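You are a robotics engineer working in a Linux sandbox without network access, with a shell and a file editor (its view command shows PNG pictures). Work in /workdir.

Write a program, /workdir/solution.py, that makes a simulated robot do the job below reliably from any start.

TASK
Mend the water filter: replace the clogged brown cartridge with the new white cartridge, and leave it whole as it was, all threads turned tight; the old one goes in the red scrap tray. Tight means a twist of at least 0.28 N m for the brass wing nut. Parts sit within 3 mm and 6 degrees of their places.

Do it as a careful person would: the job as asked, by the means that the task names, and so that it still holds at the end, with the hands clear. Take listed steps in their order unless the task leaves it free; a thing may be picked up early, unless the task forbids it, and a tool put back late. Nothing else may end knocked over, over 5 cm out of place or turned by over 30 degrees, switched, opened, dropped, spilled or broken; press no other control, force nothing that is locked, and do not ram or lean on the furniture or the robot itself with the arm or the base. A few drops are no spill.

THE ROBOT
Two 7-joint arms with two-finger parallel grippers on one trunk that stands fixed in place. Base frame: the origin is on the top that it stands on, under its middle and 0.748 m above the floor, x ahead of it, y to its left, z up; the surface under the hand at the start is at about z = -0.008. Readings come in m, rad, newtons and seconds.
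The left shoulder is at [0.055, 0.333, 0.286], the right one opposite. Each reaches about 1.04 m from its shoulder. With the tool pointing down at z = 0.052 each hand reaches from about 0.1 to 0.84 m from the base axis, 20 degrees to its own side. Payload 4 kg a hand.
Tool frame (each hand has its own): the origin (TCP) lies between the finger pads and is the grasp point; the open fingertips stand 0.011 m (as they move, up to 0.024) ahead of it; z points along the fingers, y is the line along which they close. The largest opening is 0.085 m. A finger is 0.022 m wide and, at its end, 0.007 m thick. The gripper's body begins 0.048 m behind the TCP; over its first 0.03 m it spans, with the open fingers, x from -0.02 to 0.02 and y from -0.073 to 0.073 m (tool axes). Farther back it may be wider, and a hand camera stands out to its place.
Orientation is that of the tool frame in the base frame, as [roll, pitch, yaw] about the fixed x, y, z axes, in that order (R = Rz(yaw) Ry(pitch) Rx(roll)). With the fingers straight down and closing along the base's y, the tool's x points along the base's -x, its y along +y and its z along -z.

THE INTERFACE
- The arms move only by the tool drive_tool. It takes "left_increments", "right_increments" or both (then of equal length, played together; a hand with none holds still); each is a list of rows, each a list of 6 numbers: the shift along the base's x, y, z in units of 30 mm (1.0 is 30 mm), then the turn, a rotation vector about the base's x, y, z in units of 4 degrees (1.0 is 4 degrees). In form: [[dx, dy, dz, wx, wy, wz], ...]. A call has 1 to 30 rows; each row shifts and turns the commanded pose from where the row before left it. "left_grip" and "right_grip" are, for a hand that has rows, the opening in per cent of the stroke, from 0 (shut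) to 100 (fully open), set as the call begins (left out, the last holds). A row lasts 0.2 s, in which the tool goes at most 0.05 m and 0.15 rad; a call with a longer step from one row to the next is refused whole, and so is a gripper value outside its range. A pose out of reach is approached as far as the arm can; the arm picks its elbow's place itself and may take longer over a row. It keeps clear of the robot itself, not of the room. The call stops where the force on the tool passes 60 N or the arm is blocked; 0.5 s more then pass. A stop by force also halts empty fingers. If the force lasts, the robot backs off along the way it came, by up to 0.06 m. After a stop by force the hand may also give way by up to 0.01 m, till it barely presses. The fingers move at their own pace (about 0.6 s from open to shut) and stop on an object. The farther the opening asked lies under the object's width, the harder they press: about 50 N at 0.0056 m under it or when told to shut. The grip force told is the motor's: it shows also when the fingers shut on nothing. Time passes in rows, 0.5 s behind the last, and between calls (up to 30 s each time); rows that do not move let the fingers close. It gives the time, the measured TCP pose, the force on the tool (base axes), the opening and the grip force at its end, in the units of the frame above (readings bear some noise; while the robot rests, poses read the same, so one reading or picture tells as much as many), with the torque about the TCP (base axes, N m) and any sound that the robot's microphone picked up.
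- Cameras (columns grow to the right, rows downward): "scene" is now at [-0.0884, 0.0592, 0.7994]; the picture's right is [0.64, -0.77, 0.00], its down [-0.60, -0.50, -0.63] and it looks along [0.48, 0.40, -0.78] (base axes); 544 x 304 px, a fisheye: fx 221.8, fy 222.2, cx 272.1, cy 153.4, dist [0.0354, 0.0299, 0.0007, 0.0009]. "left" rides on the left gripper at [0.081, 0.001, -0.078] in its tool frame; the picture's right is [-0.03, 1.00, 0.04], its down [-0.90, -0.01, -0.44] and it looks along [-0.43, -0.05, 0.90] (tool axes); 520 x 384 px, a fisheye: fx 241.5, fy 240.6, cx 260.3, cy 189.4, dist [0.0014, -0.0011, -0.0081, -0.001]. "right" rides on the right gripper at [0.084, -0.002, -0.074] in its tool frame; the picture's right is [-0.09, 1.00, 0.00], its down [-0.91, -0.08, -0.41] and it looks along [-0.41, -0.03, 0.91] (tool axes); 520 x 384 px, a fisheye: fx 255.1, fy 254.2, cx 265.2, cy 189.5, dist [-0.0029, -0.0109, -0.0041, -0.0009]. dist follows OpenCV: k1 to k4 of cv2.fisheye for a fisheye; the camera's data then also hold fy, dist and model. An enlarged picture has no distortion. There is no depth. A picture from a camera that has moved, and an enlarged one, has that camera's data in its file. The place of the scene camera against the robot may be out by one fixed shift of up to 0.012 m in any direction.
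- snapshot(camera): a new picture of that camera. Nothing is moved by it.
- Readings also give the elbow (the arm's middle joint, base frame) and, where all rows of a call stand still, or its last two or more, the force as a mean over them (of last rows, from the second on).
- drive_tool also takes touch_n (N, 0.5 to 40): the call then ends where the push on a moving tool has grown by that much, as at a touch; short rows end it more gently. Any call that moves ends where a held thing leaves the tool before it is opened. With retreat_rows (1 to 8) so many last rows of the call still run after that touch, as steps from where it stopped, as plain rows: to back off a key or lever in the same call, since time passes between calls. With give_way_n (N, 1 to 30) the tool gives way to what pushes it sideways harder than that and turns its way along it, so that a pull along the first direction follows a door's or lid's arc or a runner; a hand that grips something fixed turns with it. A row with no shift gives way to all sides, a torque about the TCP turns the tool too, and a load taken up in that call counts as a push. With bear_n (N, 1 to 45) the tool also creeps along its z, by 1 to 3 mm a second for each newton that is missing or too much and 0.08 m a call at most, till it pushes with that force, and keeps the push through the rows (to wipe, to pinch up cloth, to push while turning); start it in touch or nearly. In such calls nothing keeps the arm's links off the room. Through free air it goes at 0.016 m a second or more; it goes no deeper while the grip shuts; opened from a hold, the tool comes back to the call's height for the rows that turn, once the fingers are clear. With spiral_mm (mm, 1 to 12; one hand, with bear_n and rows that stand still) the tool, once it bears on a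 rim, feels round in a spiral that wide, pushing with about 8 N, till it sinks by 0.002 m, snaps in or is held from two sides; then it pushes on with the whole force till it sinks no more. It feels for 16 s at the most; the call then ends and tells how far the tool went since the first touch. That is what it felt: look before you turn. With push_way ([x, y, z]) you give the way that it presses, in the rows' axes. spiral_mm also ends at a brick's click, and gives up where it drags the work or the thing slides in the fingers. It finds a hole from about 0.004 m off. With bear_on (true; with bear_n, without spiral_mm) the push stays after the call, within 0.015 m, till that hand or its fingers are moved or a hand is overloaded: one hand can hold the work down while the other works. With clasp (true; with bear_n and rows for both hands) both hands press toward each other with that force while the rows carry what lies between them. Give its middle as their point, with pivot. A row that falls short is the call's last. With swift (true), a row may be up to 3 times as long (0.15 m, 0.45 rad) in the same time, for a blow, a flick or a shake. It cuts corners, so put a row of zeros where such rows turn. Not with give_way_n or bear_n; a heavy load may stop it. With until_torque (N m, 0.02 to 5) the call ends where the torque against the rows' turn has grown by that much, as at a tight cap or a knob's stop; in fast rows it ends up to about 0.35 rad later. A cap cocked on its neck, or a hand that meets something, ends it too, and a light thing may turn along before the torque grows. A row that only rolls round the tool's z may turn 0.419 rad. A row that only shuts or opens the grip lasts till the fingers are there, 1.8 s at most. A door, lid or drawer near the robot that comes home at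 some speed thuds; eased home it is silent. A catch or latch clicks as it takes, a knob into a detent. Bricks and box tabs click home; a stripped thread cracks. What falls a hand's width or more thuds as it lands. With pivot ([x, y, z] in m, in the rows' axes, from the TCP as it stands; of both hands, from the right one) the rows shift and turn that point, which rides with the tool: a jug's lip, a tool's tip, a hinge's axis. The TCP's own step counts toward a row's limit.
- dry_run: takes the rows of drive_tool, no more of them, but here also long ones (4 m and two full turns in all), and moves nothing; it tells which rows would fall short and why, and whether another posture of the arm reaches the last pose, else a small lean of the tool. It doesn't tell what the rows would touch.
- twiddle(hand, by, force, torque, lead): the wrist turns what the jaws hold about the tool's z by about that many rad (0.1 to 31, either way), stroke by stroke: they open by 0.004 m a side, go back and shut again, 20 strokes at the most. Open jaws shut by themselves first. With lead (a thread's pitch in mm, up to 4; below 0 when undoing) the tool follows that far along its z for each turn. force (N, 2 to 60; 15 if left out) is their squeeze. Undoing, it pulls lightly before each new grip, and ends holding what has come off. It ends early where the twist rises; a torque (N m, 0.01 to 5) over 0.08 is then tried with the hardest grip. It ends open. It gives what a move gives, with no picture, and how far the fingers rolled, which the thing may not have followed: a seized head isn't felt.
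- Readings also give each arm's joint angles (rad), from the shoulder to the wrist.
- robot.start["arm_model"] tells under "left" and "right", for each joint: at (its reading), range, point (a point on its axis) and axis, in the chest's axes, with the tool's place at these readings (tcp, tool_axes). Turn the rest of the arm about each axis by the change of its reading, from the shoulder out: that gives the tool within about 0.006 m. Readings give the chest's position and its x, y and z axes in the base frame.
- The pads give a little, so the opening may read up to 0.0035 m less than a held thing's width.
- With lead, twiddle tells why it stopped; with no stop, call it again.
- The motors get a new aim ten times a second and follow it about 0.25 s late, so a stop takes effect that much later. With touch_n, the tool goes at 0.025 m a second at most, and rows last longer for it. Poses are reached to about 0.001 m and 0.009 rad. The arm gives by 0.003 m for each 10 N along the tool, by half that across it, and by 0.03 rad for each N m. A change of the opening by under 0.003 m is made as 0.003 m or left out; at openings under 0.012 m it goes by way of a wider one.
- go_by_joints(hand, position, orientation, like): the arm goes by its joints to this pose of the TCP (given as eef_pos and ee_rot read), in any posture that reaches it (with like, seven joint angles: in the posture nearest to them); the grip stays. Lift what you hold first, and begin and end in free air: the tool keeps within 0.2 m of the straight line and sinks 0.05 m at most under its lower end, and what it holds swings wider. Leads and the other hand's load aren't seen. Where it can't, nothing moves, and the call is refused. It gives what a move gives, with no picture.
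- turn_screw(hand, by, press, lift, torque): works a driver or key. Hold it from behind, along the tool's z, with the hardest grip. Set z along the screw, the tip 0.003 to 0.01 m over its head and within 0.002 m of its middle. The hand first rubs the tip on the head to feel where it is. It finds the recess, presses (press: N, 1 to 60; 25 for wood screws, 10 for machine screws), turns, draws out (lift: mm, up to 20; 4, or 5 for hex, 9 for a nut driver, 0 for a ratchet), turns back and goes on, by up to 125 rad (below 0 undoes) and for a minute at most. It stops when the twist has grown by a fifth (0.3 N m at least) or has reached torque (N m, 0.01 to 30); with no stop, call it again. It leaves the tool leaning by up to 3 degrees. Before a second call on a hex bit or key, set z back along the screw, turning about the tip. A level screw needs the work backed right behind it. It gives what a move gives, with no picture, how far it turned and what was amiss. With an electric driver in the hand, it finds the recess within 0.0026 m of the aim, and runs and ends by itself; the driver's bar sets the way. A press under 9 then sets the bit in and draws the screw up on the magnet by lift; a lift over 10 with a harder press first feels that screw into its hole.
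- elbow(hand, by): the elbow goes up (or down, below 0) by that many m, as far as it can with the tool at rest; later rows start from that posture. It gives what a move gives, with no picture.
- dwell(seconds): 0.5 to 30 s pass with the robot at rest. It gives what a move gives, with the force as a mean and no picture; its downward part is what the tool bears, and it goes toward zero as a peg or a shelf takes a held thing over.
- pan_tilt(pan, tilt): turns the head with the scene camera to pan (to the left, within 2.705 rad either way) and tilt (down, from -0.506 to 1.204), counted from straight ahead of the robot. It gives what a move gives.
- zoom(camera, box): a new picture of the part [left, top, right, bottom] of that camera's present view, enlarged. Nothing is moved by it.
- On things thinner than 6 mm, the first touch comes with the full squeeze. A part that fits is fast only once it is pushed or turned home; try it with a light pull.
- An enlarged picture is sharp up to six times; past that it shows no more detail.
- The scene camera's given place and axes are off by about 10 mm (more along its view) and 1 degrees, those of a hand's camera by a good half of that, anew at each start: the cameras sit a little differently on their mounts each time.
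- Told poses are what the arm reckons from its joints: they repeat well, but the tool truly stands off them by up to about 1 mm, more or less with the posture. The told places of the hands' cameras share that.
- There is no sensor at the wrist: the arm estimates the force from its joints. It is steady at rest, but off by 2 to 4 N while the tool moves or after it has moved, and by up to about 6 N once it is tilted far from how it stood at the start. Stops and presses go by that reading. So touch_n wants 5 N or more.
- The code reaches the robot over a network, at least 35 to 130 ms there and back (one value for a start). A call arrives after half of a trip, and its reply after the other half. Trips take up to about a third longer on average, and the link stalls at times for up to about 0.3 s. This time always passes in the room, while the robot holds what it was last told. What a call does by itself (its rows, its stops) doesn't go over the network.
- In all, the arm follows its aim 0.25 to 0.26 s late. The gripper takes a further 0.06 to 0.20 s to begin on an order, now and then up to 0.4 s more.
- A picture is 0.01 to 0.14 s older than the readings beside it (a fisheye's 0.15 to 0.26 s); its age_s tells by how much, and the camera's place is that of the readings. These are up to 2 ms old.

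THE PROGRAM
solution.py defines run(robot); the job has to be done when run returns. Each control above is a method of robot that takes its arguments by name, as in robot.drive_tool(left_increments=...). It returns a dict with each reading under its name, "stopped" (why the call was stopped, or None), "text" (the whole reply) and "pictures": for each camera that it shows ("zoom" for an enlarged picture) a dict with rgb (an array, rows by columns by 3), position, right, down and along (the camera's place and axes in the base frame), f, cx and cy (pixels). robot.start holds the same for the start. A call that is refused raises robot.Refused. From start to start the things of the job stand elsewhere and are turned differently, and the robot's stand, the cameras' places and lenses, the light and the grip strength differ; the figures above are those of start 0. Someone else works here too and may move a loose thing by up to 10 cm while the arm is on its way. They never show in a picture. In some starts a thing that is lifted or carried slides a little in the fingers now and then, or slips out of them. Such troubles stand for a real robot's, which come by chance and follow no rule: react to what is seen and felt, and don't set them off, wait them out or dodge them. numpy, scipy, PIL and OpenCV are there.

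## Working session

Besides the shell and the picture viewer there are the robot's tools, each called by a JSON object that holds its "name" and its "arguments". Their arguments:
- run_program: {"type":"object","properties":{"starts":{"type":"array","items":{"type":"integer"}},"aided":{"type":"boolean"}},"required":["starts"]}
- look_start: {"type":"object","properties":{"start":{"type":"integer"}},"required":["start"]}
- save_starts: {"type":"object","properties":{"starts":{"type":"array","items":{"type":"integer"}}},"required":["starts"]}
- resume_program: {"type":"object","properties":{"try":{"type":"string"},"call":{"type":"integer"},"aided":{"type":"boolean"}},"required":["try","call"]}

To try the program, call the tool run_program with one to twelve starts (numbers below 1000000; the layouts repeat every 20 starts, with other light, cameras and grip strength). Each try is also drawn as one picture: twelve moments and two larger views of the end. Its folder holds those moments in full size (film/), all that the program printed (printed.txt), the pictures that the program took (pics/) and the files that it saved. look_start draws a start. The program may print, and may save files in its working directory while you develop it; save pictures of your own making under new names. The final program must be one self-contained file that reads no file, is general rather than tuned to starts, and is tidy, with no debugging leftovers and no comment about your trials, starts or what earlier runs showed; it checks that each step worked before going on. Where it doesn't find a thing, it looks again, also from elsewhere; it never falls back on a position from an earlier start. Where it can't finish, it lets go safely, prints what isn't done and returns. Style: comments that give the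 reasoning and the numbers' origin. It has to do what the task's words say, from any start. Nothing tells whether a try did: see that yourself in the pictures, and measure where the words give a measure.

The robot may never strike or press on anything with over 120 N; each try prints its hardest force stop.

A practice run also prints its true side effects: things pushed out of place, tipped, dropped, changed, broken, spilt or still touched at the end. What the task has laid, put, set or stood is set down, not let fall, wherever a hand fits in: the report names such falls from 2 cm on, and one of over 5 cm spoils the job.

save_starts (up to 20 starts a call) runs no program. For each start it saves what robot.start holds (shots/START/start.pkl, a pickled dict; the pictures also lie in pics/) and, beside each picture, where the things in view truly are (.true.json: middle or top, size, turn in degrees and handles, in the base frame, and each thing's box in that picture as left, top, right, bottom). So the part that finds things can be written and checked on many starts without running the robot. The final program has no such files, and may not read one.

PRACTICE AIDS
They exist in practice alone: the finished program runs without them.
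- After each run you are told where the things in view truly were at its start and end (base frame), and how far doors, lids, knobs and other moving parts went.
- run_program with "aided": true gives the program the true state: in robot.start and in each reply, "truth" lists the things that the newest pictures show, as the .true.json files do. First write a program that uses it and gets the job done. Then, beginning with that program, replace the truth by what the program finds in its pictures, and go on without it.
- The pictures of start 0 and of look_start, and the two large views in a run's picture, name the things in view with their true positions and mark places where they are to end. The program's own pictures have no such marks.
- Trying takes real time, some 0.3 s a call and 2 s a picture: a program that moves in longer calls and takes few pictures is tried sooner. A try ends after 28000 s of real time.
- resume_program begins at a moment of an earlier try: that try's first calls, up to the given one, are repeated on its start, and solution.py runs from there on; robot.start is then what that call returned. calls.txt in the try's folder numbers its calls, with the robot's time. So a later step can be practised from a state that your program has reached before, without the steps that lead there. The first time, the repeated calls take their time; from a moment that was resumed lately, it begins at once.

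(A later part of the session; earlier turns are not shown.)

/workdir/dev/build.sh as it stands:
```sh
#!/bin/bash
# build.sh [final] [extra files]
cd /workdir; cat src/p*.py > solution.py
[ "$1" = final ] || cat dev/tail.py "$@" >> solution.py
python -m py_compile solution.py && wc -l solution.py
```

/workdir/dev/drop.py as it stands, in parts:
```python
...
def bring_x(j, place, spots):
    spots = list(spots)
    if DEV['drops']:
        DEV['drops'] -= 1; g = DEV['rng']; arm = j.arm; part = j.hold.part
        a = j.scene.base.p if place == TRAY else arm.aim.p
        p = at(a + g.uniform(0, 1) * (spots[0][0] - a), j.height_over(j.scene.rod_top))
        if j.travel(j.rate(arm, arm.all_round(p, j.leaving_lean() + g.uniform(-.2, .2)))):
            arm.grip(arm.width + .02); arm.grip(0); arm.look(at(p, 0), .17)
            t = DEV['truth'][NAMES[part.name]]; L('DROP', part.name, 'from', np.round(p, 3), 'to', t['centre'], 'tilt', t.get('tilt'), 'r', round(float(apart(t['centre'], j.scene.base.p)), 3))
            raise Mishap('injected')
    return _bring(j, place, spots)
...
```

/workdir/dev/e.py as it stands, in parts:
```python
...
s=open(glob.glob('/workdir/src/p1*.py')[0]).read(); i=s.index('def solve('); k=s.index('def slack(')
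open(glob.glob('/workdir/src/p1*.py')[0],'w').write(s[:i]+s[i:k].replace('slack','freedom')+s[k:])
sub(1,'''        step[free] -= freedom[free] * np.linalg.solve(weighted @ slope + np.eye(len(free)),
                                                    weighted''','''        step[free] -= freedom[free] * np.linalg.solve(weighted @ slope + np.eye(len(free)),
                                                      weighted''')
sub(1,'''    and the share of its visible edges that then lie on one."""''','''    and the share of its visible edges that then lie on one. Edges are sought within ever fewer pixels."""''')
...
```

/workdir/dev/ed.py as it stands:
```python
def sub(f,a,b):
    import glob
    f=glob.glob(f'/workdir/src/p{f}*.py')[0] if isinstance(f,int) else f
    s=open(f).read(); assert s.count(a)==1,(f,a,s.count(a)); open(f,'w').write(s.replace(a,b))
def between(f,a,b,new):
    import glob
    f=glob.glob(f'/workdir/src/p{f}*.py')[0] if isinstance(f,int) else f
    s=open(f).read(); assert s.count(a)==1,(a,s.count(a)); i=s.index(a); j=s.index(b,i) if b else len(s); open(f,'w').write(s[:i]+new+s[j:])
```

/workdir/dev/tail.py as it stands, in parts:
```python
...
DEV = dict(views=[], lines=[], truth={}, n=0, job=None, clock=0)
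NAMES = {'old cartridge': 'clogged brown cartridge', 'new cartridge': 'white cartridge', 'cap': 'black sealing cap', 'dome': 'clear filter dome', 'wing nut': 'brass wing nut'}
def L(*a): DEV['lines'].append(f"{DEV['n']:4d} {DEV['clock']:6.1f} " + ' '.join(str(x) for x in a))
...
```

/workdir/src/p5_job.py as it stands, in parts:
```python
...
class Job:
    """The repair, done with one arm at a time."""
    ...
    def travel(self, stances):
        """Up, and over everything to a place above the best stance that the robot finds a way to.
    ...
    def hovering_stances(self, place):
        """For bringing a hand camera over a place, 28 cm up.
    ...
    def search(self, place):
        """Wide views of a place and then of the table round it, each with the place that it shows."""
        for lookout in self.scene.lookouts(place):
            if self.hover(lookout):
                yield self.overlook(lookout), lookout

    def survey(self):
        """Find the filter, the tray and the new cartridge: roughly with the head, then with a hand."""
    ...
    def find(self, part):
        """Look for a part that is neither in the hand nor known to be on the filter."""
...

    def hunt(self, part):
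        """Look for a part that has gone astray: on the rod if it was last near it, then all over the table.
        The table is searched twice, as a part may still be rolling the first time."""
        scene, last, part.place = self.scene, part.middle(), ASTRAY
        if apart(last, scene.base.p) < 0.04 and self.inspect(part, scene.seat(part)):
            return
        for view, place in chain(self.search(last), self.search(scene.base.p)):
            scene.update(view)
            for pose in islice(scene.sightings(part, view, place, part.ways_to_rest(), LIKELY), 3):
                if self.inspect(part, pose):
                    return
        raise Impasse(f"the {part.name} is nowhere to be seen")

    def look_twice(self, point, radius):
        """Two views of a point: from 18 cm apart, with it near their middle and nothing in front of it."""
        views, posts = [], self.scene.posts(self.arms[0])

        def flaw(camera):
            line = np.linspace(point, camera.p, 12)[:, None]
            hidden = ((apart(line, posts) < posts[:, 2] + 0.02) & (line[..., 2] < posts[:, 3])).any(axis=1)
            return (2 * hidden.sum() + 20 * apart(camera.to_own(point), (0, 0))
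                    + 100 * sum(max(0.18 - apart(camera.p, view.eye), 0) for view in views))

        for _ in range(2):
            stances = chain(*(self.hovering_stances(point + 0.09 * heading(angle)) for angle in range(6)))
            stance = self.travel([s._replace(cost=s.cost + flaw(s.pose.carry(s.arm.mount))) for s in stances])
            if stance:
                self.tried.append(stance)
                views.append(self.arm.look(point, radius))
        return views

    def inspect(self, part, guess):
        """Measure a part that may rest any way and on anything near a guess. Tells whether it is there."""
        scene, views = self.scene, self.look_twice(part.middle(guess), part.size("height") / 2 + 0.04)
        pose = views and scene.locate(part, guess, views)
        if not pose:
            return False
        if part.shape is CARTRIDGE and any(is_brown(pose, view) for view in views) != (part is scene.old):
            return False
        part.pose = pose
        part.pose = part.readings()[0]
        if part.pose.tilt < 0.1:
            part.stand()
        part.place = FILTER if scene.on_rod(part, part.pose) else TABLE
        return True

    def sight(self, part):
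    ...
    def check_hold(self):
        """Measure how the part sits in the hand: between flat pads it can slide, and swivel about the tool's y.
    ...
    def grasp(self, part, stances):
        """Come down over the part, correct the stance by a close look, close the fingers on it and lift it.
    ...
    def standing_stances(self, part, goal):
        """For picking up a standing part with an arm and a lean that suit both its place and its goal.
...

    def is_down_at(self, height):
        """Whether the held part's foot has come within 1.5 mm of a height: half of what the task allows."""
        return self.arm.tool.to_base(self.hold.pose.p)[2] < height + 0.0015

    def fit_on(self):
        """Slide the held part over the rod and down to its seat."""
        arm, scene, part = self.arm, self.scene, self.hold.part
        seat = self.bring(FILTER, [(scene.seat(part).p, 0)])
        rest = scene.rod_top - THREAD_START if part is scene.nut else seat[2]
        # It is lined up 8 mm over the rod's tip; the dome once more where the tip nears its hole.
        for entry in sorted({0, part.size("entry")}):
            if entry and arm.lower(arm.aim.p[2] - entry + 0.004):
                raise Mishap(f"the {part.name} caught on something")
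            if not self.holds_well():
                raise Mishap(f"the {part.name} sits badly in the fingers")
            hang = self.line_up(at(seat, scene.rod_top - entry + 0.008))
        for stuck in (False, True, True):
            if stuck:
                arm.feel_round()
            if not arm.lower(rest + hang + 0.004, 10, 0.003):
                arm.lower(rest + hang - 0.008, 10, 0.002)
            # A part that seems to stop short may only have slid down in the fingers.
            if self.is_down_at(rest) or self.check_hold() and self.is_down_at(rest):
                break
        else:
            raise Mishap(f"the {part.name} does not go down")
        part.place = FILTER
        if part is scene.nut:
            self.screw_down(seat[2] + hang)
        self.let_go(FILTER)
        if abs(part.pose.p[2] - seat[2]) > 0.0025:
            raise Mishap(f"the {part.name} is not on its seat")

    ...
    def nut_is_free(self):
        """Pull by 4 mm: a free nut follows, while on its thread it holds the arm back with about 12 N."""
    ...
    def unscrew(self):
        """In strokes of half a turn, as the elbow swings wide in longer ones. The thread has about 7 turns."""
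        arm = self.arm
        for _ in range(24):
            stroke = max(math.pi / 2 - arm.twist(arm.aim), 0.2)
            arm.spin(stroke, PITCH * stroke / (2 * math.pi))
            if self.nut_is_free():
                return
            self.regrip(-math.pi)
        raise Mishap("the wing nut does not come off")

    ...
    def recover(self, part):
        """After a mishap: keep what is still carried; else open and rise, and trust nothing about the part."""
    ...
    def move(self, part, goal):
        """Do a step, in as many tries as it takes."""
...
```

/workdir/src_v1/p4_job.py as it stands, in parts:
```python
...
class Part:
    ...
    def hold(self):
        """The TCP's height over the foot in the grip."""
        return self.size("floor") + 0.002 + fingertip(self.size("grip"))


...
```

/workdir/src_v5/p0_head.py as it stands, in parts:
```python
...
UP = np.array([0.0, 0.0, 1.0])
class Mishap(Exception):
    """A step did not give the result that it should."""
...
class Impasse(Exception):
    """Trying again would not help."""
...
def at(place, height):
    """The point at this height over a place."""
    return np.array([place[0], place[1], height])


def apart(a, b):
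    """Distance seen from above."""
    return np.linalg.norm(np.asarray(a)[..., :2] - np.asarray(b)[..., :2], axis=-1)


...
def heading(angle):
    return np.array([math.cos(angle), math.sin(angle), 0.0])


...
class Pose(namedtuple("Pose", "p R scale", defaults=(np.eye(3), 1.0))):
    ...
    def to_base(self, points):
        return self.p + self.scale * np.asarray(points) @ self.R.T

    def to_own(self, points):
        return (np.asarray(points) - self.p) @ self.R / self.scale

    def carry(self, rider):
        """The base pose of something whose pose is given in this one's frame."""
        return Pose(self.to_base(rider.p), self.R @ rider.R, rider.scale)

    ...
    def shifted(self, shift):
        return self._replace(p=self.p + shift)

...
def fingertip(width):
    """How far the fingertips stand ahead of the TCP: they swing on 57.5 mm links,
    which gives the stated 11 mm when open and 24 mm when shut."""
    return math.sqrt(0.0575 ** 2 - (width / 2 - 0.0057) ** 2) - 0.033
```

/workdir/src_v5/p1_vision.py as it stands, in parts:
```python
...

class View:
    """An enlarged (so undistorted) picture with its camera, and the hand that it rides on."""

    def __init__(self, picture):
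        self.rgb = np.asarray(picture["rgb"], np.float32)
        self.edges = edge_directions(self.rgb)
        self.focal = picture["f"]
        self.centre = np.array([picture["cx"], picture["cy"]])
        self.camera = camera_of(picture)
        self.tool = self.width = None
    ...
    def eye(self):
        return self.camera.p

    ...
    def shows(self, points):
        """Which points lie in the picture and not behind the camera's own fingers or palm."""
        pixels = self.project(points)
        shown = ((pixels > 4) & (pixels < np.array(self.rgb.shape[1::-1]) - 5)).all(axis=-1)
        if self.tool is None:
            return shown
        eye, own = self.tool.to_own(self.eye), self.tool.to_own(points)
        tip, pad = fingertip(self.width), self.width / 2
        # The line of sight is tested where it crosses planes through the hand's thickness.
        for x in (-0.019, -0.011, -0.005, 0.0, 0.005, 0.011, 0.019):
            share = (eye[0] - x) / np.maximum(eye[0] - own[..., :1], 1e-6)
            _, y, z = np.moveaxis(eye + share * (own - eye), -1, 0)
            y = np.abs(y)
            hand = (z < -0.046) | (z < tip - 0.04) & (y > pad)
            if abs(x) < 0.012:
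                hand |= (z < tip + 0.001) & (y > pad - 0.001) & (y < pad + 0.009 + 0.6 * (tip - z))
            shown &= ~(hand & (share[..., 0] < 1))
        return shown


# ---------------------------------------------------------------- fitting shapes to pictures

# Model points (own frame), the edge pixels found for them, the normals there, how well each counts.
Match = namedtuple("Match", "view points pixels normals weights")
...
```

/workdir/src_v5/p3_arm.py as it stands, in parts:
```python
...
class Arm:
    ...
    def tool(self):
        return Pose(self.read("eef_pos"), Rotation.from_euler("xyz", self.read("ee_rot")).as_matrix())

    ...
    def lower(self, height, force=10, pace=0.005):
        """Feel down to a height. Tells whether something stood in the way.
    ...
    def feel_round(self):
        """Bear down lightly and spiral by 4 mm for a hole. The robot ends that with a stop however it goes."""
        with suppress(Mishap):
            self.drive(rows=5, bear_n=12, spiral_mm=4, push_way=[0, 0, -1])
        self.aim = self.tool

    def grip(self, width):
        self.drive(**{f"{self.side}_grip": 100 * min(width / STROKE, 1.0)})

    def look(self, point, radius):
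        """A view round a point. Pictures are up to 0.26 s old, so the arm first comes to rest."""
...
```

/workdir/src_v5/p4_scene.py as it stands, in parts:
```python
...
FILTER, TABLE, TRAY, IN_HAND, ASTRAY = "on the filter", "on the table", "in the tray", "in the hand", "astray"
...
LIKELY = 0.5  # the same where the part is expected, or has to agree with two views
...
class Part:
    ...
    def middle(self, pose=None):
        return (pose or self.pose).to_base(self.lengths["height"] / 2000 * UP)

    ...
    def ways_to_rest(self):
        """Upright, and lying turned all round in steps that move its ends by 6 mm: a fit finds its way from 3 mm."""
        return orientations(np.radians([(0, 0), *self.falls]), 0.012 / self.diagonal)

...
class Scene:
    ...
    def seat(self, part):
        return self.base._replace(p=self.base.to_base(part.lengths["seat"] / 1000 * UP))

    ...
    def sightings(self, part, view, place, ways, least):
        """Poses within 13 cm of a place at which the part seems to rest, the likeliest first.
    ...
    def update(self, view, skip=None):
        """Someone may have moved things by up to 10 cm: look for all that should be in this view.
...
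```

View /tmp/m.png

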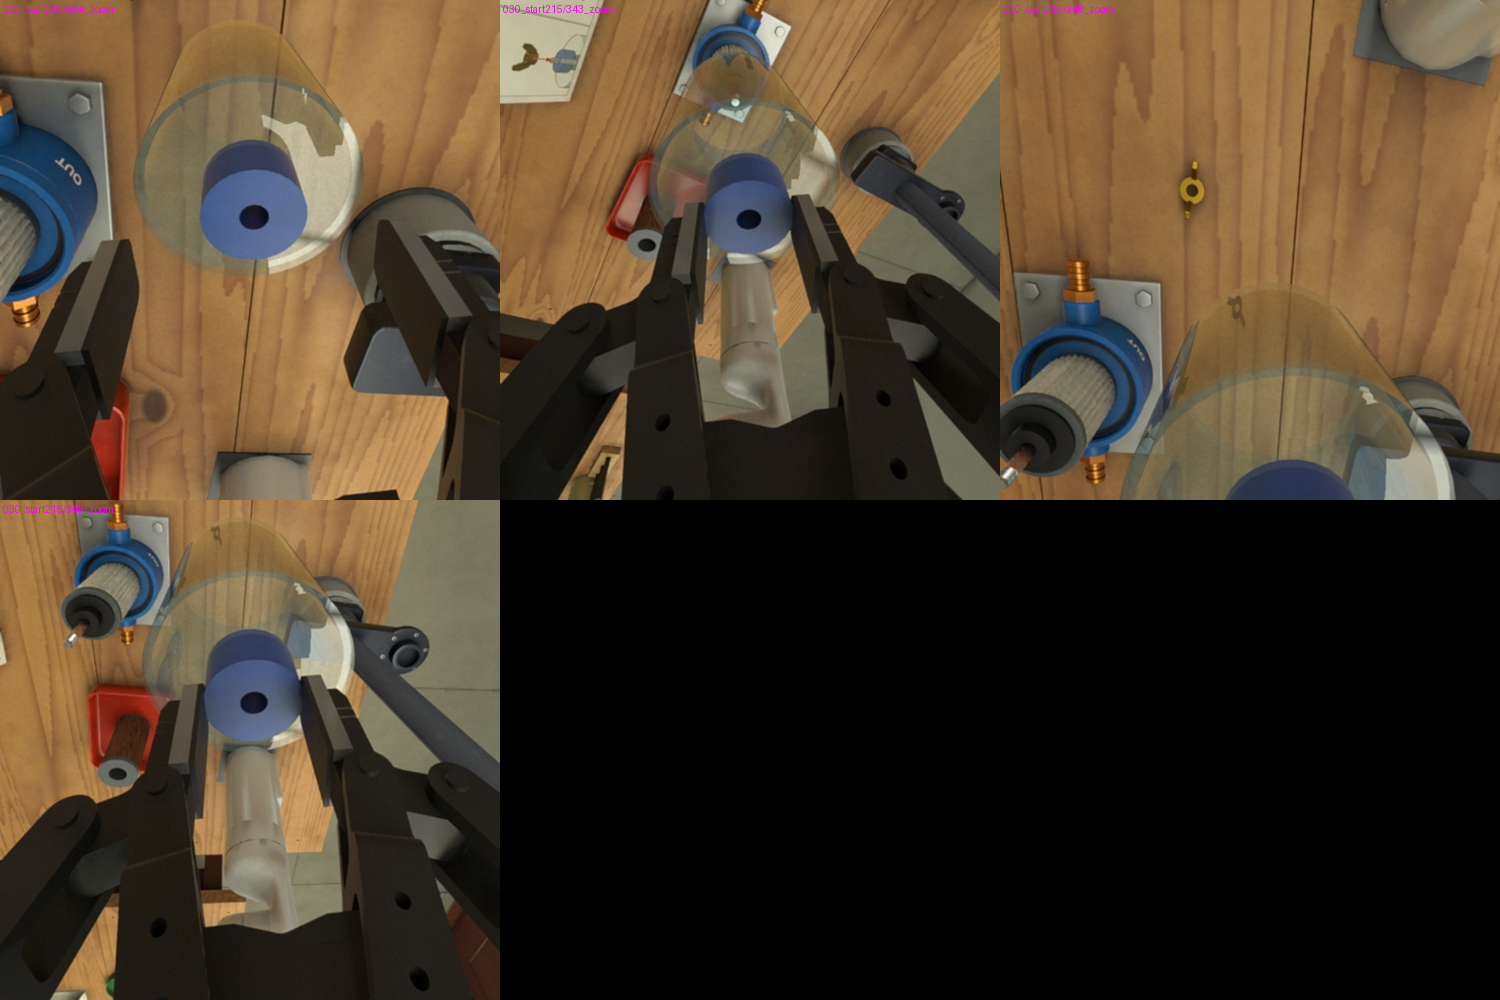

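```bash
cd /workdir && grep -h "feel_round" runs/*/log.txt | sed -E 's/ q \[[^]]*\]//' | cut -c1-420 | tail -22
```

```text
 255  465.8 move/fit_on/feel_round l [299.6 -41.  114.2] F [-1  0  0] T 0.17 w 52.8 held[-18  -1  28] tilt0 yaw-35 the left tool went since the first touch: [0.0028, 0.0022, -0.0138] stopped in row 5 (left hand): it sank and bears again, or is held from two sides; the commanded pose is now the measured one stopped in row 5 (left hand): it sank and bears again, or is held from two sides; the commanded pose is now the 
 305  571.1 move/fit_on/feel_round l [300.6 -40.6 157.7] F [-2  1  1] T 0.18 w 23.6 held[ 1  1 27] tilt0 yaw-42 the left tool went since the first touch: [-0.0033, 0.0016, -0.0632] stopped in row 5 (left hand): it sank and bears again, or is held from two sides; the commanded pose is now the measured one stopped in row 5 (left hand): it sank and bears again, or is held from two sides; the commanded pose is now the me
 339  622.6 move/fit_on/feel_round l [300.5 -41.  178. ] F [-1  0  0] T 0.09 w 33.3 held[ 0  1 76] tilt0 yaw-34 the left tool went since the first touch: [0.0002, 0.0007, -0.019] stopped in row 5 (left hand): it sank and bears again, or is held from two sides; the commanded pose is now the measured one stopped in row 5 (left hand): it sank and bears again, or is held from two sides; the commanded pose is now the meas
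 371  675.2 move/fit_on/feel_round l [300.4 -40.7 206. ] F [-2 -1  0] T 0.3 w 15.6 held[-1  1 18] tilt0 yaw23 the left tool went since the first touch: [-0.0035, 0.0017, -0.0051] stopped in row 5 (left hand): it sank and bears again, or is held from two sides; the commanded pose is now the measured one stopped in row 5 (left hand): it sank and bears again, or is held from two sides; the commanded pose is now the meas
 226  411.4 move/fit_on/feel_round l [ 323.5 -113.6  120.2] F [ 0  3 -2] T 0.15 w 54.8 held[-18   0  28] tilt0 yaw-25 the left tool went since the first touch: [0.0003, 0.0064, -0.0142] stopped in row 5 (left hand): it sank and bears again, or is held from two sides; the commanded pose is now the measured one stopped in row 5 (left hand): it sank and bears again, or is held from two sides; the commanded pose is now t
 257  468.5 move/fit_on/feel_round l [ 323.5 -113.6  164.9] F [-2 -1  0] T 0.01 w 22.8 held[-1  0 27] tilt0 yaw-21 the left tool went since the first touch: [0.0013, -0.0036, -0.0654] stopped in row 5 (left hand): it sank and bears again, or is held from two sides; the commanded pose is now the measured one stopped in row 5 (left hand): it sank and bears again, or is held from two sides; the commanded pose is now the
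 319  570.0 move/fit_on/feel_round l [ 322.4 -113.7  209.8] F [-1  0  1] T 0.31 w 16.0 held[ 0  0 14] tilt0 yaw22 the left tool went since the first touch: [0.0031, -0.0024, -0.0066] stopped in row 5 (left hand): it sank and bears again, or is held from two sides; the commanded pose is now the measured one stopped in row 5 (left hand): it sank and bears again, or is held from two sides; the commanded pose is now the 
 271  487.0 move/fit_on/feel_round r [337.6 175.2 106.5] F [ 1 -3  2] T -0.11 w 49.6 held[-17  -1  24] tilt1 yaw66 the right tool went since the first touch: [-0.0013, 0.0026, -0.0127] stopped in row 5 (right hand): it sank and bears again, or is held from two sides; the commanded pose is now the measured one stopped in row 5 (right hand): it sank and bears again, or is held from two sides; the commanded pose is now 
 304  547.2 move/fit_on/feel_round l [334.9 175.8 149.5] F [0 0 0] T -0.12 w 21.2 held[ 1 -1 26] tilt0 yaw61 the left tool went since the first touch: [0.0011, -0.0013, -0.0396] stopped in row 5 (left hand): it sank and bears again, or is held from two sides; the commanded pose is now the measured one stopped in row 5 (left hand): it sank and bears again, or is held from two sides; the commanded pose is now the measu
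 338  594.6 move/fit_on/feel_round l [334.9 175.5 167.8] F [-1  1  1] T -0.08 w 30.8 held[ 1  0 72] tilt0 yaw72 the left tool went since the first touch: [0.0008, 0.002, -0.0301] stopped in row 5 (left hand): it sank and bears again, or is held from two sides; the commanded pose is now the measured one stopped in row 5 (left hand): it sank and bears again, or is held from two sides; the commanded pose is now the meas
 370  648.0 move/fit_on/feel_round l [334.9 175.6 194. ] F [-2  0  1] T 0.08 w 14.4 held[ 0 -1 17] tilt0 yaw23 the left tool went since the first touch: [-0.0022, 0.0023, -0.0039] stopped in row 5 (left hand): it sank and bears again, or is held from two sides; the commanded pose is now the measured one stopped in row 5 (left hand): it sank and bears again, or is held from two sides; the commanded pose is now the mea
 225  391.7 move/fit_on/feel_round l [260.6 -25.9 112.9] F [ 0 -1  0] T -0.01 w 52.5 held[-16   0  24] tilt0 yaw25 the left tool went since the first touch: [-0.0045, -0.0035, -0.0137] stopped in row 5 (left hand): it sank and bears again, or is held from two sides; the commanded pose is now the measured one stopped in row 5 (left hand): it sank and bears again, or is held from two sides; the commanded pose is now th
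 256  448.0 move/fit_on/feel_round l [260.  -25.4 158. ] F [0 0 3] T 0.01 w 23.2 held[ 1  0 25] tilt0 yaw-39 the left tool went since the first touch: [-0.0023, 0.0023, -0.0629] stopped in row 5 (left hand): it sank and bears again, or is held from two sides; the commanded pose is now the measured one stopped in row 5 (left hand): it sank and bears again, or is held from two sides; the commanded pose is now the measu
 309  534.0 move/fit_on/feel_round l [308.7 -36.  152.3] F [0 1 2] T 0.02 w 21.7 held[ 2  0 27] tilt1 yaw-27 the left tool went since the first touch: [-0.0021, -0.0033, -0.0608] stopped in row 5 (left hand): it sank and bears again, or is held from two sides; the commanded pose is now the measured one stopped in row 5 (left hand): it sank and bears again, or is held from two sides; the commanded pose is now the meas
 373  638.5 move/fit_on/feel_round r [309.  -37.5 193.9] F [ 1  2 -1] T 0.05 w 14.8 held[ 1  0 14] tilt0 yaw23 the right tool went since the first touch: [0.0023, -0.0041, -0.0054] stopped in row 5 (right hand): it sank and bears again, or is held from two sides; the commanded pose is now the measured one stopped in row 5 (right hand): it sank and bears again, or is held from two sides; the commanded pose is now the 
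 558 1106.8 move/fit_on/feel_round r [361.2 186.1 119.5] F [ 2 -2  3] T 0.25 w 55.7 held[-18   0  26] tilt0 yaw23 the right tool went since the first touch: [-0.004, -0.0031, -0.0144] stopped in row 5 (right hand): it sank and bears again, or is held from two sides; the commanded pose is now the measured one stopped in row 5 (right hand): it sank and bears again, or is held from two sides; the commanded pose is now t
 590 1164.4 move/fit_on/feel_round l [362.  185.7 166.4] F [0 1 0] T 0.1 w 23.5 held[ 0  0 26] tilt0 yaw65 the left tool went since the first touch: [-0.0029, -0.0019, -0.067] stopped in row 5 (left hand): it sank and bears again, or is held from two sides; the commanded pose is now the measured one stopped in row 5 (left hand): it sank and bears again, or is held from two sides; the commanded pose is now the measure
 652 1258.7 move/fit_on/feel_round l [362.2 185.1 216.6] F [0 1 1] T 0.1 w 16.5 held[ 0  0 18] tilt0 yaw22 the left tool went since the first touch: [-0.0018, -0.0035, -0.0068] stopped in row 5 (left hand): it sank and bears again, or is held from two sides; the commanded pose is now the measured one stopped in row 5 (left hand): it sank and bears again, or is held from two sides; the commanded pose is now the measur
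 802 1630.1 work_x/move/fit_on/feel_round r [ 323.8 -113.   164.6] F [1 0 2] T 0.12 w 24.4 held[-1  0 27] tilt0 yaw37 the right tool went since the first touch: [0.0013, -0.0006, -0.044] stopped in row 5 (right hand): it sank and bears again, or is held from two sides; the commanded pose is now the measured one stopped in row 5 (right hand): it sank and bears again, or is held from two sides; the commanded pose is no
 589 1142.6 work_x/move/fit_on/feel_round r [336.  177.  147.3] F [ 0 -1  1] T 0.05 w 20.4 held[ 0  1 24] tilt0 yaw-22 the right tool went since the first touch: [0.0006, 0.0014, -0.036] stopped in row 5 (right hand): it sank and bears again, or is held from two sides; the commanded pose is now the measured one stopped in row 5 (right hand): it sank and bears again, or is held from two sides; the commanded pose is no
```

```bash
cd /workdir && cat > /tmp/e1.py <<'EOF'
import sys; sys.path.insert(0,'/workdir/dev')
from ed import *
between(1,'''        if self.tool is None:
            return shown
''','''

# ---------------------------------------------------------------- fitting''','''        if self.tool is None:
            return shown
        return shown & ~behind_hand(self.tool.to_own(points), self.tool.to_own(self.eye), self.width)
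''')
sub(1,'''class View:
''','''def behind_hand(points, eye, width):
    """Which points a hand's fingers or palm hide from its own camera; all in the tool frame."""
    tip, pad, hidden = fingertip(width), width / 2, False
    # The line of sight is tested where it crosses planes through the hand's thickness.
    for x in (-0.019, -0.011, -0.005, 0.0, 0.005, 0.011, 0.019):
        share = (eye[0] - x) / np.maximum(eye[0] - points[..., :1], 1e-6)
        _, y, z = np.moveaxis(eye + share * (points - eye), -1, 0)
        y = np.abs(y)
        hand = (z < -0.046) | (z < tip - 0.04) & (y > pad)
        if abs(x) < 0.012:
            hand |= (z < tip + 0.001) & (y > pad - 0.001) & (y < pad + 0.009 + 0.6 * (tip - z))
        hidden |= hand & (share[..., 0] < 1)
    return hidden


class View:
''')
sub(1,'''"""Which points lie in the picture and not behind the camera's own fingers or palm."""''','''"""Which points lie in the picture and not behind the camera's own hand."""''')
between(5,'''    def hunt(self, part):''','''    def inspect(self''','''    def hunt(self, part):
        """Look for a part that has gone astray, first outward from where it was last known and then from the rod.
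        So all is seen twice, as a part may still be rolling the first time."""
        scene, last, part.place = self.scene, part.middle(), ASTRAY
        for first in (last, scene.base.p):
            if apart(first, scene.base.p) < 0.05 and self.inspect(part, scene.seat(part)):
                return
            for view, place in self.search(first):
                scene.update(view)
                for pose in islice(scene.sightings(part, view, place, part.ways_to_rest(), LIKELY), 3):
                    if self.inspect(part, pose):
                        return
        raise Impasse(f"the {part.name} is nowhere to be seen")

    def look_twice(self, point, radius):
        """Two views of a point: from 18 cm apart, with it near their middle and nothing in front of it."""
        views, posts = [], self.scene.posts(self.arms[0])
        around = [point + radius / 2 * heading(angle) for angle in range(6)]

        def flaw(arm, pose):
            camera = pose.carry(arm.mount)
            line = np.linspace(point, camera.p, 12)[:, None]
            blocked = ((apart(line, posts) < posts[:, 2] + 0.02) & (line[..., 2] < posts[:, 3])).any(axis=1)
            return (2 * blocked.sum() + 3 * behind_hand(pose.to_own(around), arm.mount.p, arm.width).sum()
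                    + 20 * apart(camera.to_own(point), (0, 0))
                    + 100 * sum(max(0.18 - apart(camera.p, view.eye), 0) for view in views))

        for _ in range(2):
            stances = chain(*(self.hovering_stances(point + 0.09 * heading(angle)) for angle in range(6)))
            stance = self.travel([s._replace(cost=s.cost + flaw(s.arm, s.pose)) for s in stances])
            if stance:
                self.tried.append(stance)
                views.append(self.arm.look(point, radius))
        return views

''')
between(5,'''    def is_down_at(self''','''    def fit_on(self''','''    def is_under(self, height):
        """Whether the held part's foot is."""
        return self.arm.tool.to_base(self.hold.pose.p)[2] < height

''')
between(5,'''        for stuck in (False, True, True):''','''        part.place = FILTER
        if part is scene.nut:
            self.screw_down''','''        # Heights are mostly known to 1.5 mm and at worst to 3 mm; a part that misses its hole stops 5 mm short or more.
        for stuck, margin in ((False, 0.0015), (True, 0.003), (True, 0.003)):
            if stuck:
                arm.feel_round()
            if not arm.lower(rest + hang + 0.004, 10, 0.003):
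                arm.lower(rest + hang - 0.008, 10, 0.002)
            # A part that seems to stop short may only have slid down in the fingers.
            if self.is_under(rest + margin) or self.check_hold() and self.is_under(rest + margin):
                break
        else:
            if part is not scene.nut or self.nut_is_free():  # a nut that has caught its thread is on all the same
                raise Mishap(f"the {part.name} does not go down")
''')
EOF
python /tmp/e1.py && dev/build.sh && awk 'length>120' src/*.py; cat dev/lay.py; cat dev/margins.py
```

```text
1792 solution.py
# fault injection (dev only): topple dome and new cartridge, rescue with the fallback grasps
DEV['quiet'] = True
def topple(j, part, g):
    j.find(part)
    j.grasp(part, [s._replace(cost=s.cost + g.uniform(0, 1.5)) for s in j.standing_stances(part, TABLE)])
    arm = j.arm; lean = lean_of(arm.aim.R[2])
    arm.move(arm.aim._replace(R=pointing(arm.aim.yaw, lean + (0.75 if lean < .4 else -0.85))))
    part.pose = arm.tool.carry(j.hold.pose); j.hold = None; part.place = ASTRAY
    arm.grip(STROKE); arm.rise(.3)
def work_x(j):
    j.survey(); s = j.scene; g = np.random.default_rng(int(abs(j.arms[0].mount.p[0]) * 1e7))
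    for _ in range(2): j.move(*j.steps[0]); j.steps.pop(0)
    for part, case in ((s.dome, 'body'), (s.dome, 'roll'), (s.dome, 'body'), (s.new, 'roll'), (s.new, 'roll')):
        try: topple(j, part, g)
        except Mishap as m: L('PRINT topple', m); j.recover(part)
        DEV['case'] = case; n = DEV['n']; j.move(part, TABLE); L('STEP', part.name, case, 'calls', DEV['n'] - n); DEV['case'] = None
    while j.steps: j.move(*j.steps[0]); j.steps.pop(0)
_resc = Job.rescuing_stances
def resc_x(j, part):
    st = _resc(j, part); case = DEV.get('case'); DEV['case'] = None
    if case == 'body': return [s for s in st if s.girth > .07] or st
    if case == 'roll': return [s for s in st if abs(s.pose.R[2, 1]) > .2] or st
    return st
Job.work, Job.rescuing_stances = work_x, resc_x
import glob,pickle,re,numpy as np,sys,math
SEAT={'CARTRIDGE':45,'CAP':129,'DOME':45,'NUT':180}
out={k:[] for k in SEAT}
for f in sorted(g for p in sys.argv[1:] for g in glob.glob(f'/workdir/runs/{p}_start*/log.txt')):
    try: D=pickle.load(open(f[:-3]+'pkl','rb'))
    except Exception: continue
    if not D.get('base'): continue
    table,s=D['base'][0][2]*1000,D['base'][2]; cur=None; z=None; seated=None
    for l in open(f):
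        l=re.sub(r'\[ +','[',l)
        m=re.search(r'FIT \S*(fit_on|holds_well)/check_hold (\w+) \[([^\]]*)\] tilt ([\d.]+).* share ([\d.]+)',l)
        if m: cur=(m[2],np.array(m[3].split(),float),float(m[4]),float(m[5])); spiral=0
        if 'feel_round' in l: spiral=1
        m=re.search(r'fit_on/lower/move ([lr]) \[([^\]]*)\]',l)
        if m: z=float(m[2].split()[2]); side=m[1]
        m=re.search(r'nut_is_tight/spin [lr] \[([^\]]*)\]',l)
        if m: seated=float(m[1].split()[2])
        m=re.search(r'FIT let_go/sight (\w+) \[([^\]]*)\].* share ([\d.]+)',l)
        if m and z is not None and cur and cur[0]==m[1]:
            a=math.radians(180-cur[2]); hang=np.linalg.norm(cur[1]); seat=table+SEAT[cur[0]]*s
            out[cur[0]].append((s,z-hang-seat,float(m[2].split()[2])-seat,(seated-hang-seat) if cur[0]=='NUT' and seated else 0,cur[3],float(m[3]),f[14:-8])); z=None
        if 'PRINT' in l: z=None
for k,v in out.items():
    a=np.array([r[:6] for r in v]); q=lambda x:np.round(np.percentile(x,[0,5,50,95,100]),2)
    print(k,len(v),'touch-seat',q(a[:,1]),'sight-seat',q(a[:,2]),'hold share',q(a[:,4]),'sight share',q(a[:,5]))
v=sorted(out['NUT']); a=np.array([r[:6] for r in v])
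print('nut touch-rest',np.round(np.percentile(a[:,1]-(13*a[:,0]-5),[0,5,50,95,100]),2),'slope',np.polyfit(a[:,0]-1,a[:,1],1),'seated',np.round(np.percentile(a[:,3],[0,5,50,95,100]),2))
print(' '.join(f'{r[0]:.2f}:{r[1]:.1f}' for r in v))
```

```bash
cd /workdir && cat > dev/nutdrop.py <<'EOF'
# fault injection (dev only): let the nut / cap fall from just over the rod, several times
DEV['quiet'] = True
_bring = Job.bring
def bring_x(j, place, spots):
    if DEV.get('drop'):
        DEV['drop'] = False; g = DEV['rng']; arm = j.arm; part = j.hold.part; s = j.scene
        _bring(j, FILTER, [(s.seat(part).p, 0)])
        off = g.choice([.001, .003, .008, .025]) * heading(g.uniform(0, 6.28))
        arm.move(arm.aim._replace(p=at(s.base.p + off, s.rod_top + part.grip_height + g.uniform(.003, .03))), .01)
        p = arm.aim.p; w = arm.width
        arm.grip(w + .02); arm.move(arm.aim.shifted(.03 * UP)); arm.grip(0); arm.look(at(p, .15), .1)
        t = DEV['truth'][NAMES[part.name]]; L('DROP', part.name, 'off', np.round(off * 1000), 'to', t['centre'], 'tilt', t.get('tilt'), 'r', round(float(apart(t['centre'], s.base.p)), 3))
        raise Mishap('injected')
    return _bring(j, place, spots)
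def work_x(j):
    j.survey(); s = j.scene; DEV['rng'] = np.random.default_rng(int(abs(j.arms[0].mount.p[0]) * 1e7) + SEED)
    while j.steps:
        part, goal = j.steps[0]
        j.move(part, goal); j.steps.pop(0)
        for _ in range(COUNT.get(part.name, 0) * (goal == TABLE)):
            n = DEV['n']
            try:
                j.find(part); j.grasp(part, j.standing_stances(part, FILTER)); DEV['drop'] = True
            except Mishap: j.recover(part); continue
            j.move(part, TABLE); L('STEP', part.name, 'calls', DEV['n'] - n)
Job.bring, Job.work = bring_x, work_x
COUNT = {'wing nut': 3, 'cap': 2}; SEED = 0
EOF
dev/build.sh dev/nutdrop.py
```

```text
1819 solution.py
```

{"name": "run_program", "arguments": {"starts": [217,211,3,8,14,16], "aided": true}}

```text
start 217: the program ran to its end; ended at 1622 s after 820 calls; force stops 0; side effects: none; picture: runs/031_start217/film.png
truly, at the start (base frame, m): white cartridge middle [0.302, -0.213, 0.039], turned -28.0 degrees; black sealing cap middle [0.267, -0.024, 0.13], turned -76.0 degrees; clear filter dome middle [0.267, -0.024, 0.102], turned -76.0 degrees; brass wing nut middle [0.267, -0.024, 0.177], turned -76.0 degrees; clogged brown cartridge middle [0.267, -0.024, 0.082], turned -76.0 degrees; bore scrap top [0.199, 0.219, -0.001], turned -76.0 degrees; leaflet middle [0.516, 0.117, 0.137], turned -66.0 degrees; red scrap tray middle [0.199, 0.219, 0.011], turned -76.0 degrees
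truly, at the end (base frame, m): white cartridge middle [0.267, -0.024, 0.082], turned 23.0 degrees; black sealing cap middle [0.267, -0.024, 0.13], turned 39.0 degrees; clear filter dome middle [0.268, -0.023, 0.102], turned -76.0 degrees; brass wing nut middle [0.267, -0.024, 0.177], turned 73.0 degrees; clogged brown cartridge middle [0.201, 0.218, 0.043], turned -68.0 degrees; bore scrap top [0.199, 0.219, -0.001], turned -76.0 degrees
818 The filter is mended
end 820 1622.2

start 211: the program ran to its end; ended at 880 s after 497 calls; force stops 0; side effects: none; picture: runs/031_start211/film.png
truly, at the start (base frame, m): white cartridge middle [0.426, -0.011, 0.043], turned -75.0 degrees; black sealing cap middle [0.573, 0.0, 0.14], turned -179.0 degrees; clear filter dome middle [0.573, 0.0, 0.111], turned -179.0 degrees; brass wing nut middle [0.573, 0.0, 0.191], turned -17.0 degrees; clogged brown cartridge middle [0.573, 0.0, 0.089], turned -179.0 degrees; bore scrap top [0.844, 0.028, 0.0], turned 172.0 degrees; leaflet middle [0.534, -0.294, 0.138], turned -180.0 degrees
truly, at the end (base frame, m): white cartridge middle [0.426, -0.011, 0.043], turned -75.0 degrees; black sealing cap middle [0.573, 0.0, 0.14], turned -179.0 degrees; clear filter dome middle [0.573, 0.0, 0.111], turned -179.0 degrees; brass wing nut middle [0.573, 0.0, 0.199], turned -75.0 degrees; clogged brown cartridge middle [0.573, 0.0, 0.089], turned -179.0 degrees; bore scrap top [0.844, 0.028, 0.0], turned 172.0 degrees
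491 Giving up: the wing nut could not be put on the table
491 
end 495 879.9

start 3: the program ran to its end; ended at 2718 s after 1293 calls; force stops 1, the hardest at 60 N; side effects: none; picture: runs/031_start3/film.png
truly, at the start (base frame, m): white cartridge middle [0.207, -0.174, 0.041], turned 147.0 degrees; black sealing cap middle [0.322, -0.114, 0.138], turned -79.0 degrees; clear filter dome middle [0.322, -0.114, 0.109], turned -79.0 degrees; brass wing nut middle [0.322, -0.114, 0.19], turned 180.0 degrees; clogged brown cartridge middle [0.322, -0.114, 0.087], turned -79.0 degrees; bore scrap top [0.267, 0.151, -0.002], turned -82.0 degrees
truly, at the end (base frame, m): white cartridge middle [0.323, -0.113, 0.087], turned -142.0 degrees; black sealing cap middle [0.322, -0.113, 0.134], turned 1.0 degrees; clear filter dome middle [0.322, -0.113, 0.109], turned -144.0 degrees; brass wing nut middle [0.322, -0.114, 0.189], turned -62.0 degrees; clogged brown cartridge middle [0.266, 0.152, 0.045], turned 127.0 degrees; bore scrap top [0.265, 0.152, -0.002], turned -81.0 degrees
1291 The filter is mended
end 1293 2717.8

start 8: the program ran to its end; ended at 1990 s after 966 calls; force stops 0; side effects: none; picture: runs/031_start8/film.png
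truly, at the start (base frame, m): white cartridge middle [0.065, -0.219, 0.041], turned 16.0 degrees; black sealing cap middle [0.266, -0.088, 0.131], turned -89.0 degrees; clear filter dome middle [0.266, -0.088, 0.104], turned -89.0 degrees; brass wing nut middle [0.266, -0.088, 0.179], turned -142.0 degrees; clogged brown cartridge middle [0.266, -0.088, 0.084], turned -89.0 degrees; bore scrap top [0.243, 0.188, 0.001], turned -72.0 degrees; leaflet middle [0.535, -0.042, 0.129], turned -101.0 degrees
truly, at the end (base frame, m): white cartridge middle [0.266, -0.088, 0.084], turned -5.0 degrees; black sealing cap middle [0.265, -0.088, 0.131], turned 66.0 degrees; clear filter dome middle [0.266, -0.087, 0.104], turned -88.0 degrees; brass wing nut middle [0.266, -0.088, 0.178], turned -43.0 degrees; clogged brown cartridge middle [0.249, 0.196, 0.045], turned -29.0 degrees; bore scrap top [0.247, 0.198, 0.001], turned -72.0 degrees
962 The filter is mended
end 964 1989.8

start 14: the program ran to its end; ended at 1606 s after 915 calls; force stops 0; side effects: none; picture: runs/031_start14/film.png
truly, at the start (base frame, m): white cartridge middle [0.137, -0.234, 0.043], turned -63.0 degrees; black sealing cap middle [0.319, -0.022, 0.144], turned -85.0 degrees; clear filter dome middle [0.319, -0.022, 0.114], turned -85.0 degrees; brass wing nut middle [0.319, -0.022, 0.198], turned -85.0 degrees; clogged brown cartridge middle [0.319, -0.022, 0.091], turned -85.0 degrees; bore scrap top [0.319, 0.252, -0.002], turned -91.0 degrees; leaflet middle [0.671, -0.049, 0.117], turned -100.0 degrees; red scrap tray middle [0.319, 0.252, 0.009], turned -91.0 degrees
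truly, at the end (base frame, m): white cartridge middle [0.137, -0.234, 0.043], turned -63.0 degrees; black sealing cap middle [0.125, -0.356, 0.011], turned -96.0 degrees; clear filter dome middle [0.441, 0.098, 0.066], turned -63.0 degrees; brass wing nut middle [0.153, -0.079, 0.005], turned 137.0 degrees; clogged brown cartridge middle [0.318, -0.022, 0.091], turned -85.0 degrees; bore scrap top [0.319, 0.252, -0.002], turned -91.0 degrees
709 Giving up: the cap could not be put on the table
709 
end 710 1606.2

start 16: the program ran to its end; ended at 2964 s after 1027 calls; force stops 1, the hardest at 60 N; side effects: bore nut was dropped, not set down; picture: runs/031_start16/film.png
truly, at the start (base frame, m): white cartridge middle [0.442, 0.114, 0.041], turned -83.0 degrees; black sealing cap middle [0.463, 0.026, 0.136], turned -176.0 degrees; clear filter dome middle [0.463, 0.026, 0.107], turned -176.0 degrees; brass wing nut middle [0.463, 0.026, 0.186], turned -176.0 degrees; clogged brown cartridge middle [0.463, 0.026, 0.086], turned -176.0 degrees; bore scrap top [0.701, 0.05, -0.002], turned -164.0 degrees; leaflet middle [0.396, -0.328, 0.132], turned -164.0 degrees
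truly, at the end (base frame, m): white cartridge middle [0.442, 0.114, 0.041], turned -82.0 degrees; black sealing cap middle [0.463, 0.026, 0.136], turned -176.0 degrees; clear filter dome middle [0.463, 0.026, 0.107], turned -176.0 degrees; brass wing nut middle [0.441, 0.114, 0.014], turned -99.0 degrees; clogged brown cartridge middle [0.463, 0.026, 0.086], turned -176.0 degrees; bore scrap top [0.701, 0.05, -0.002], turned -164.0 degrees
1025 Giving up: the wing nut could not be put on the table
1025 
end 1026 2964.3
```

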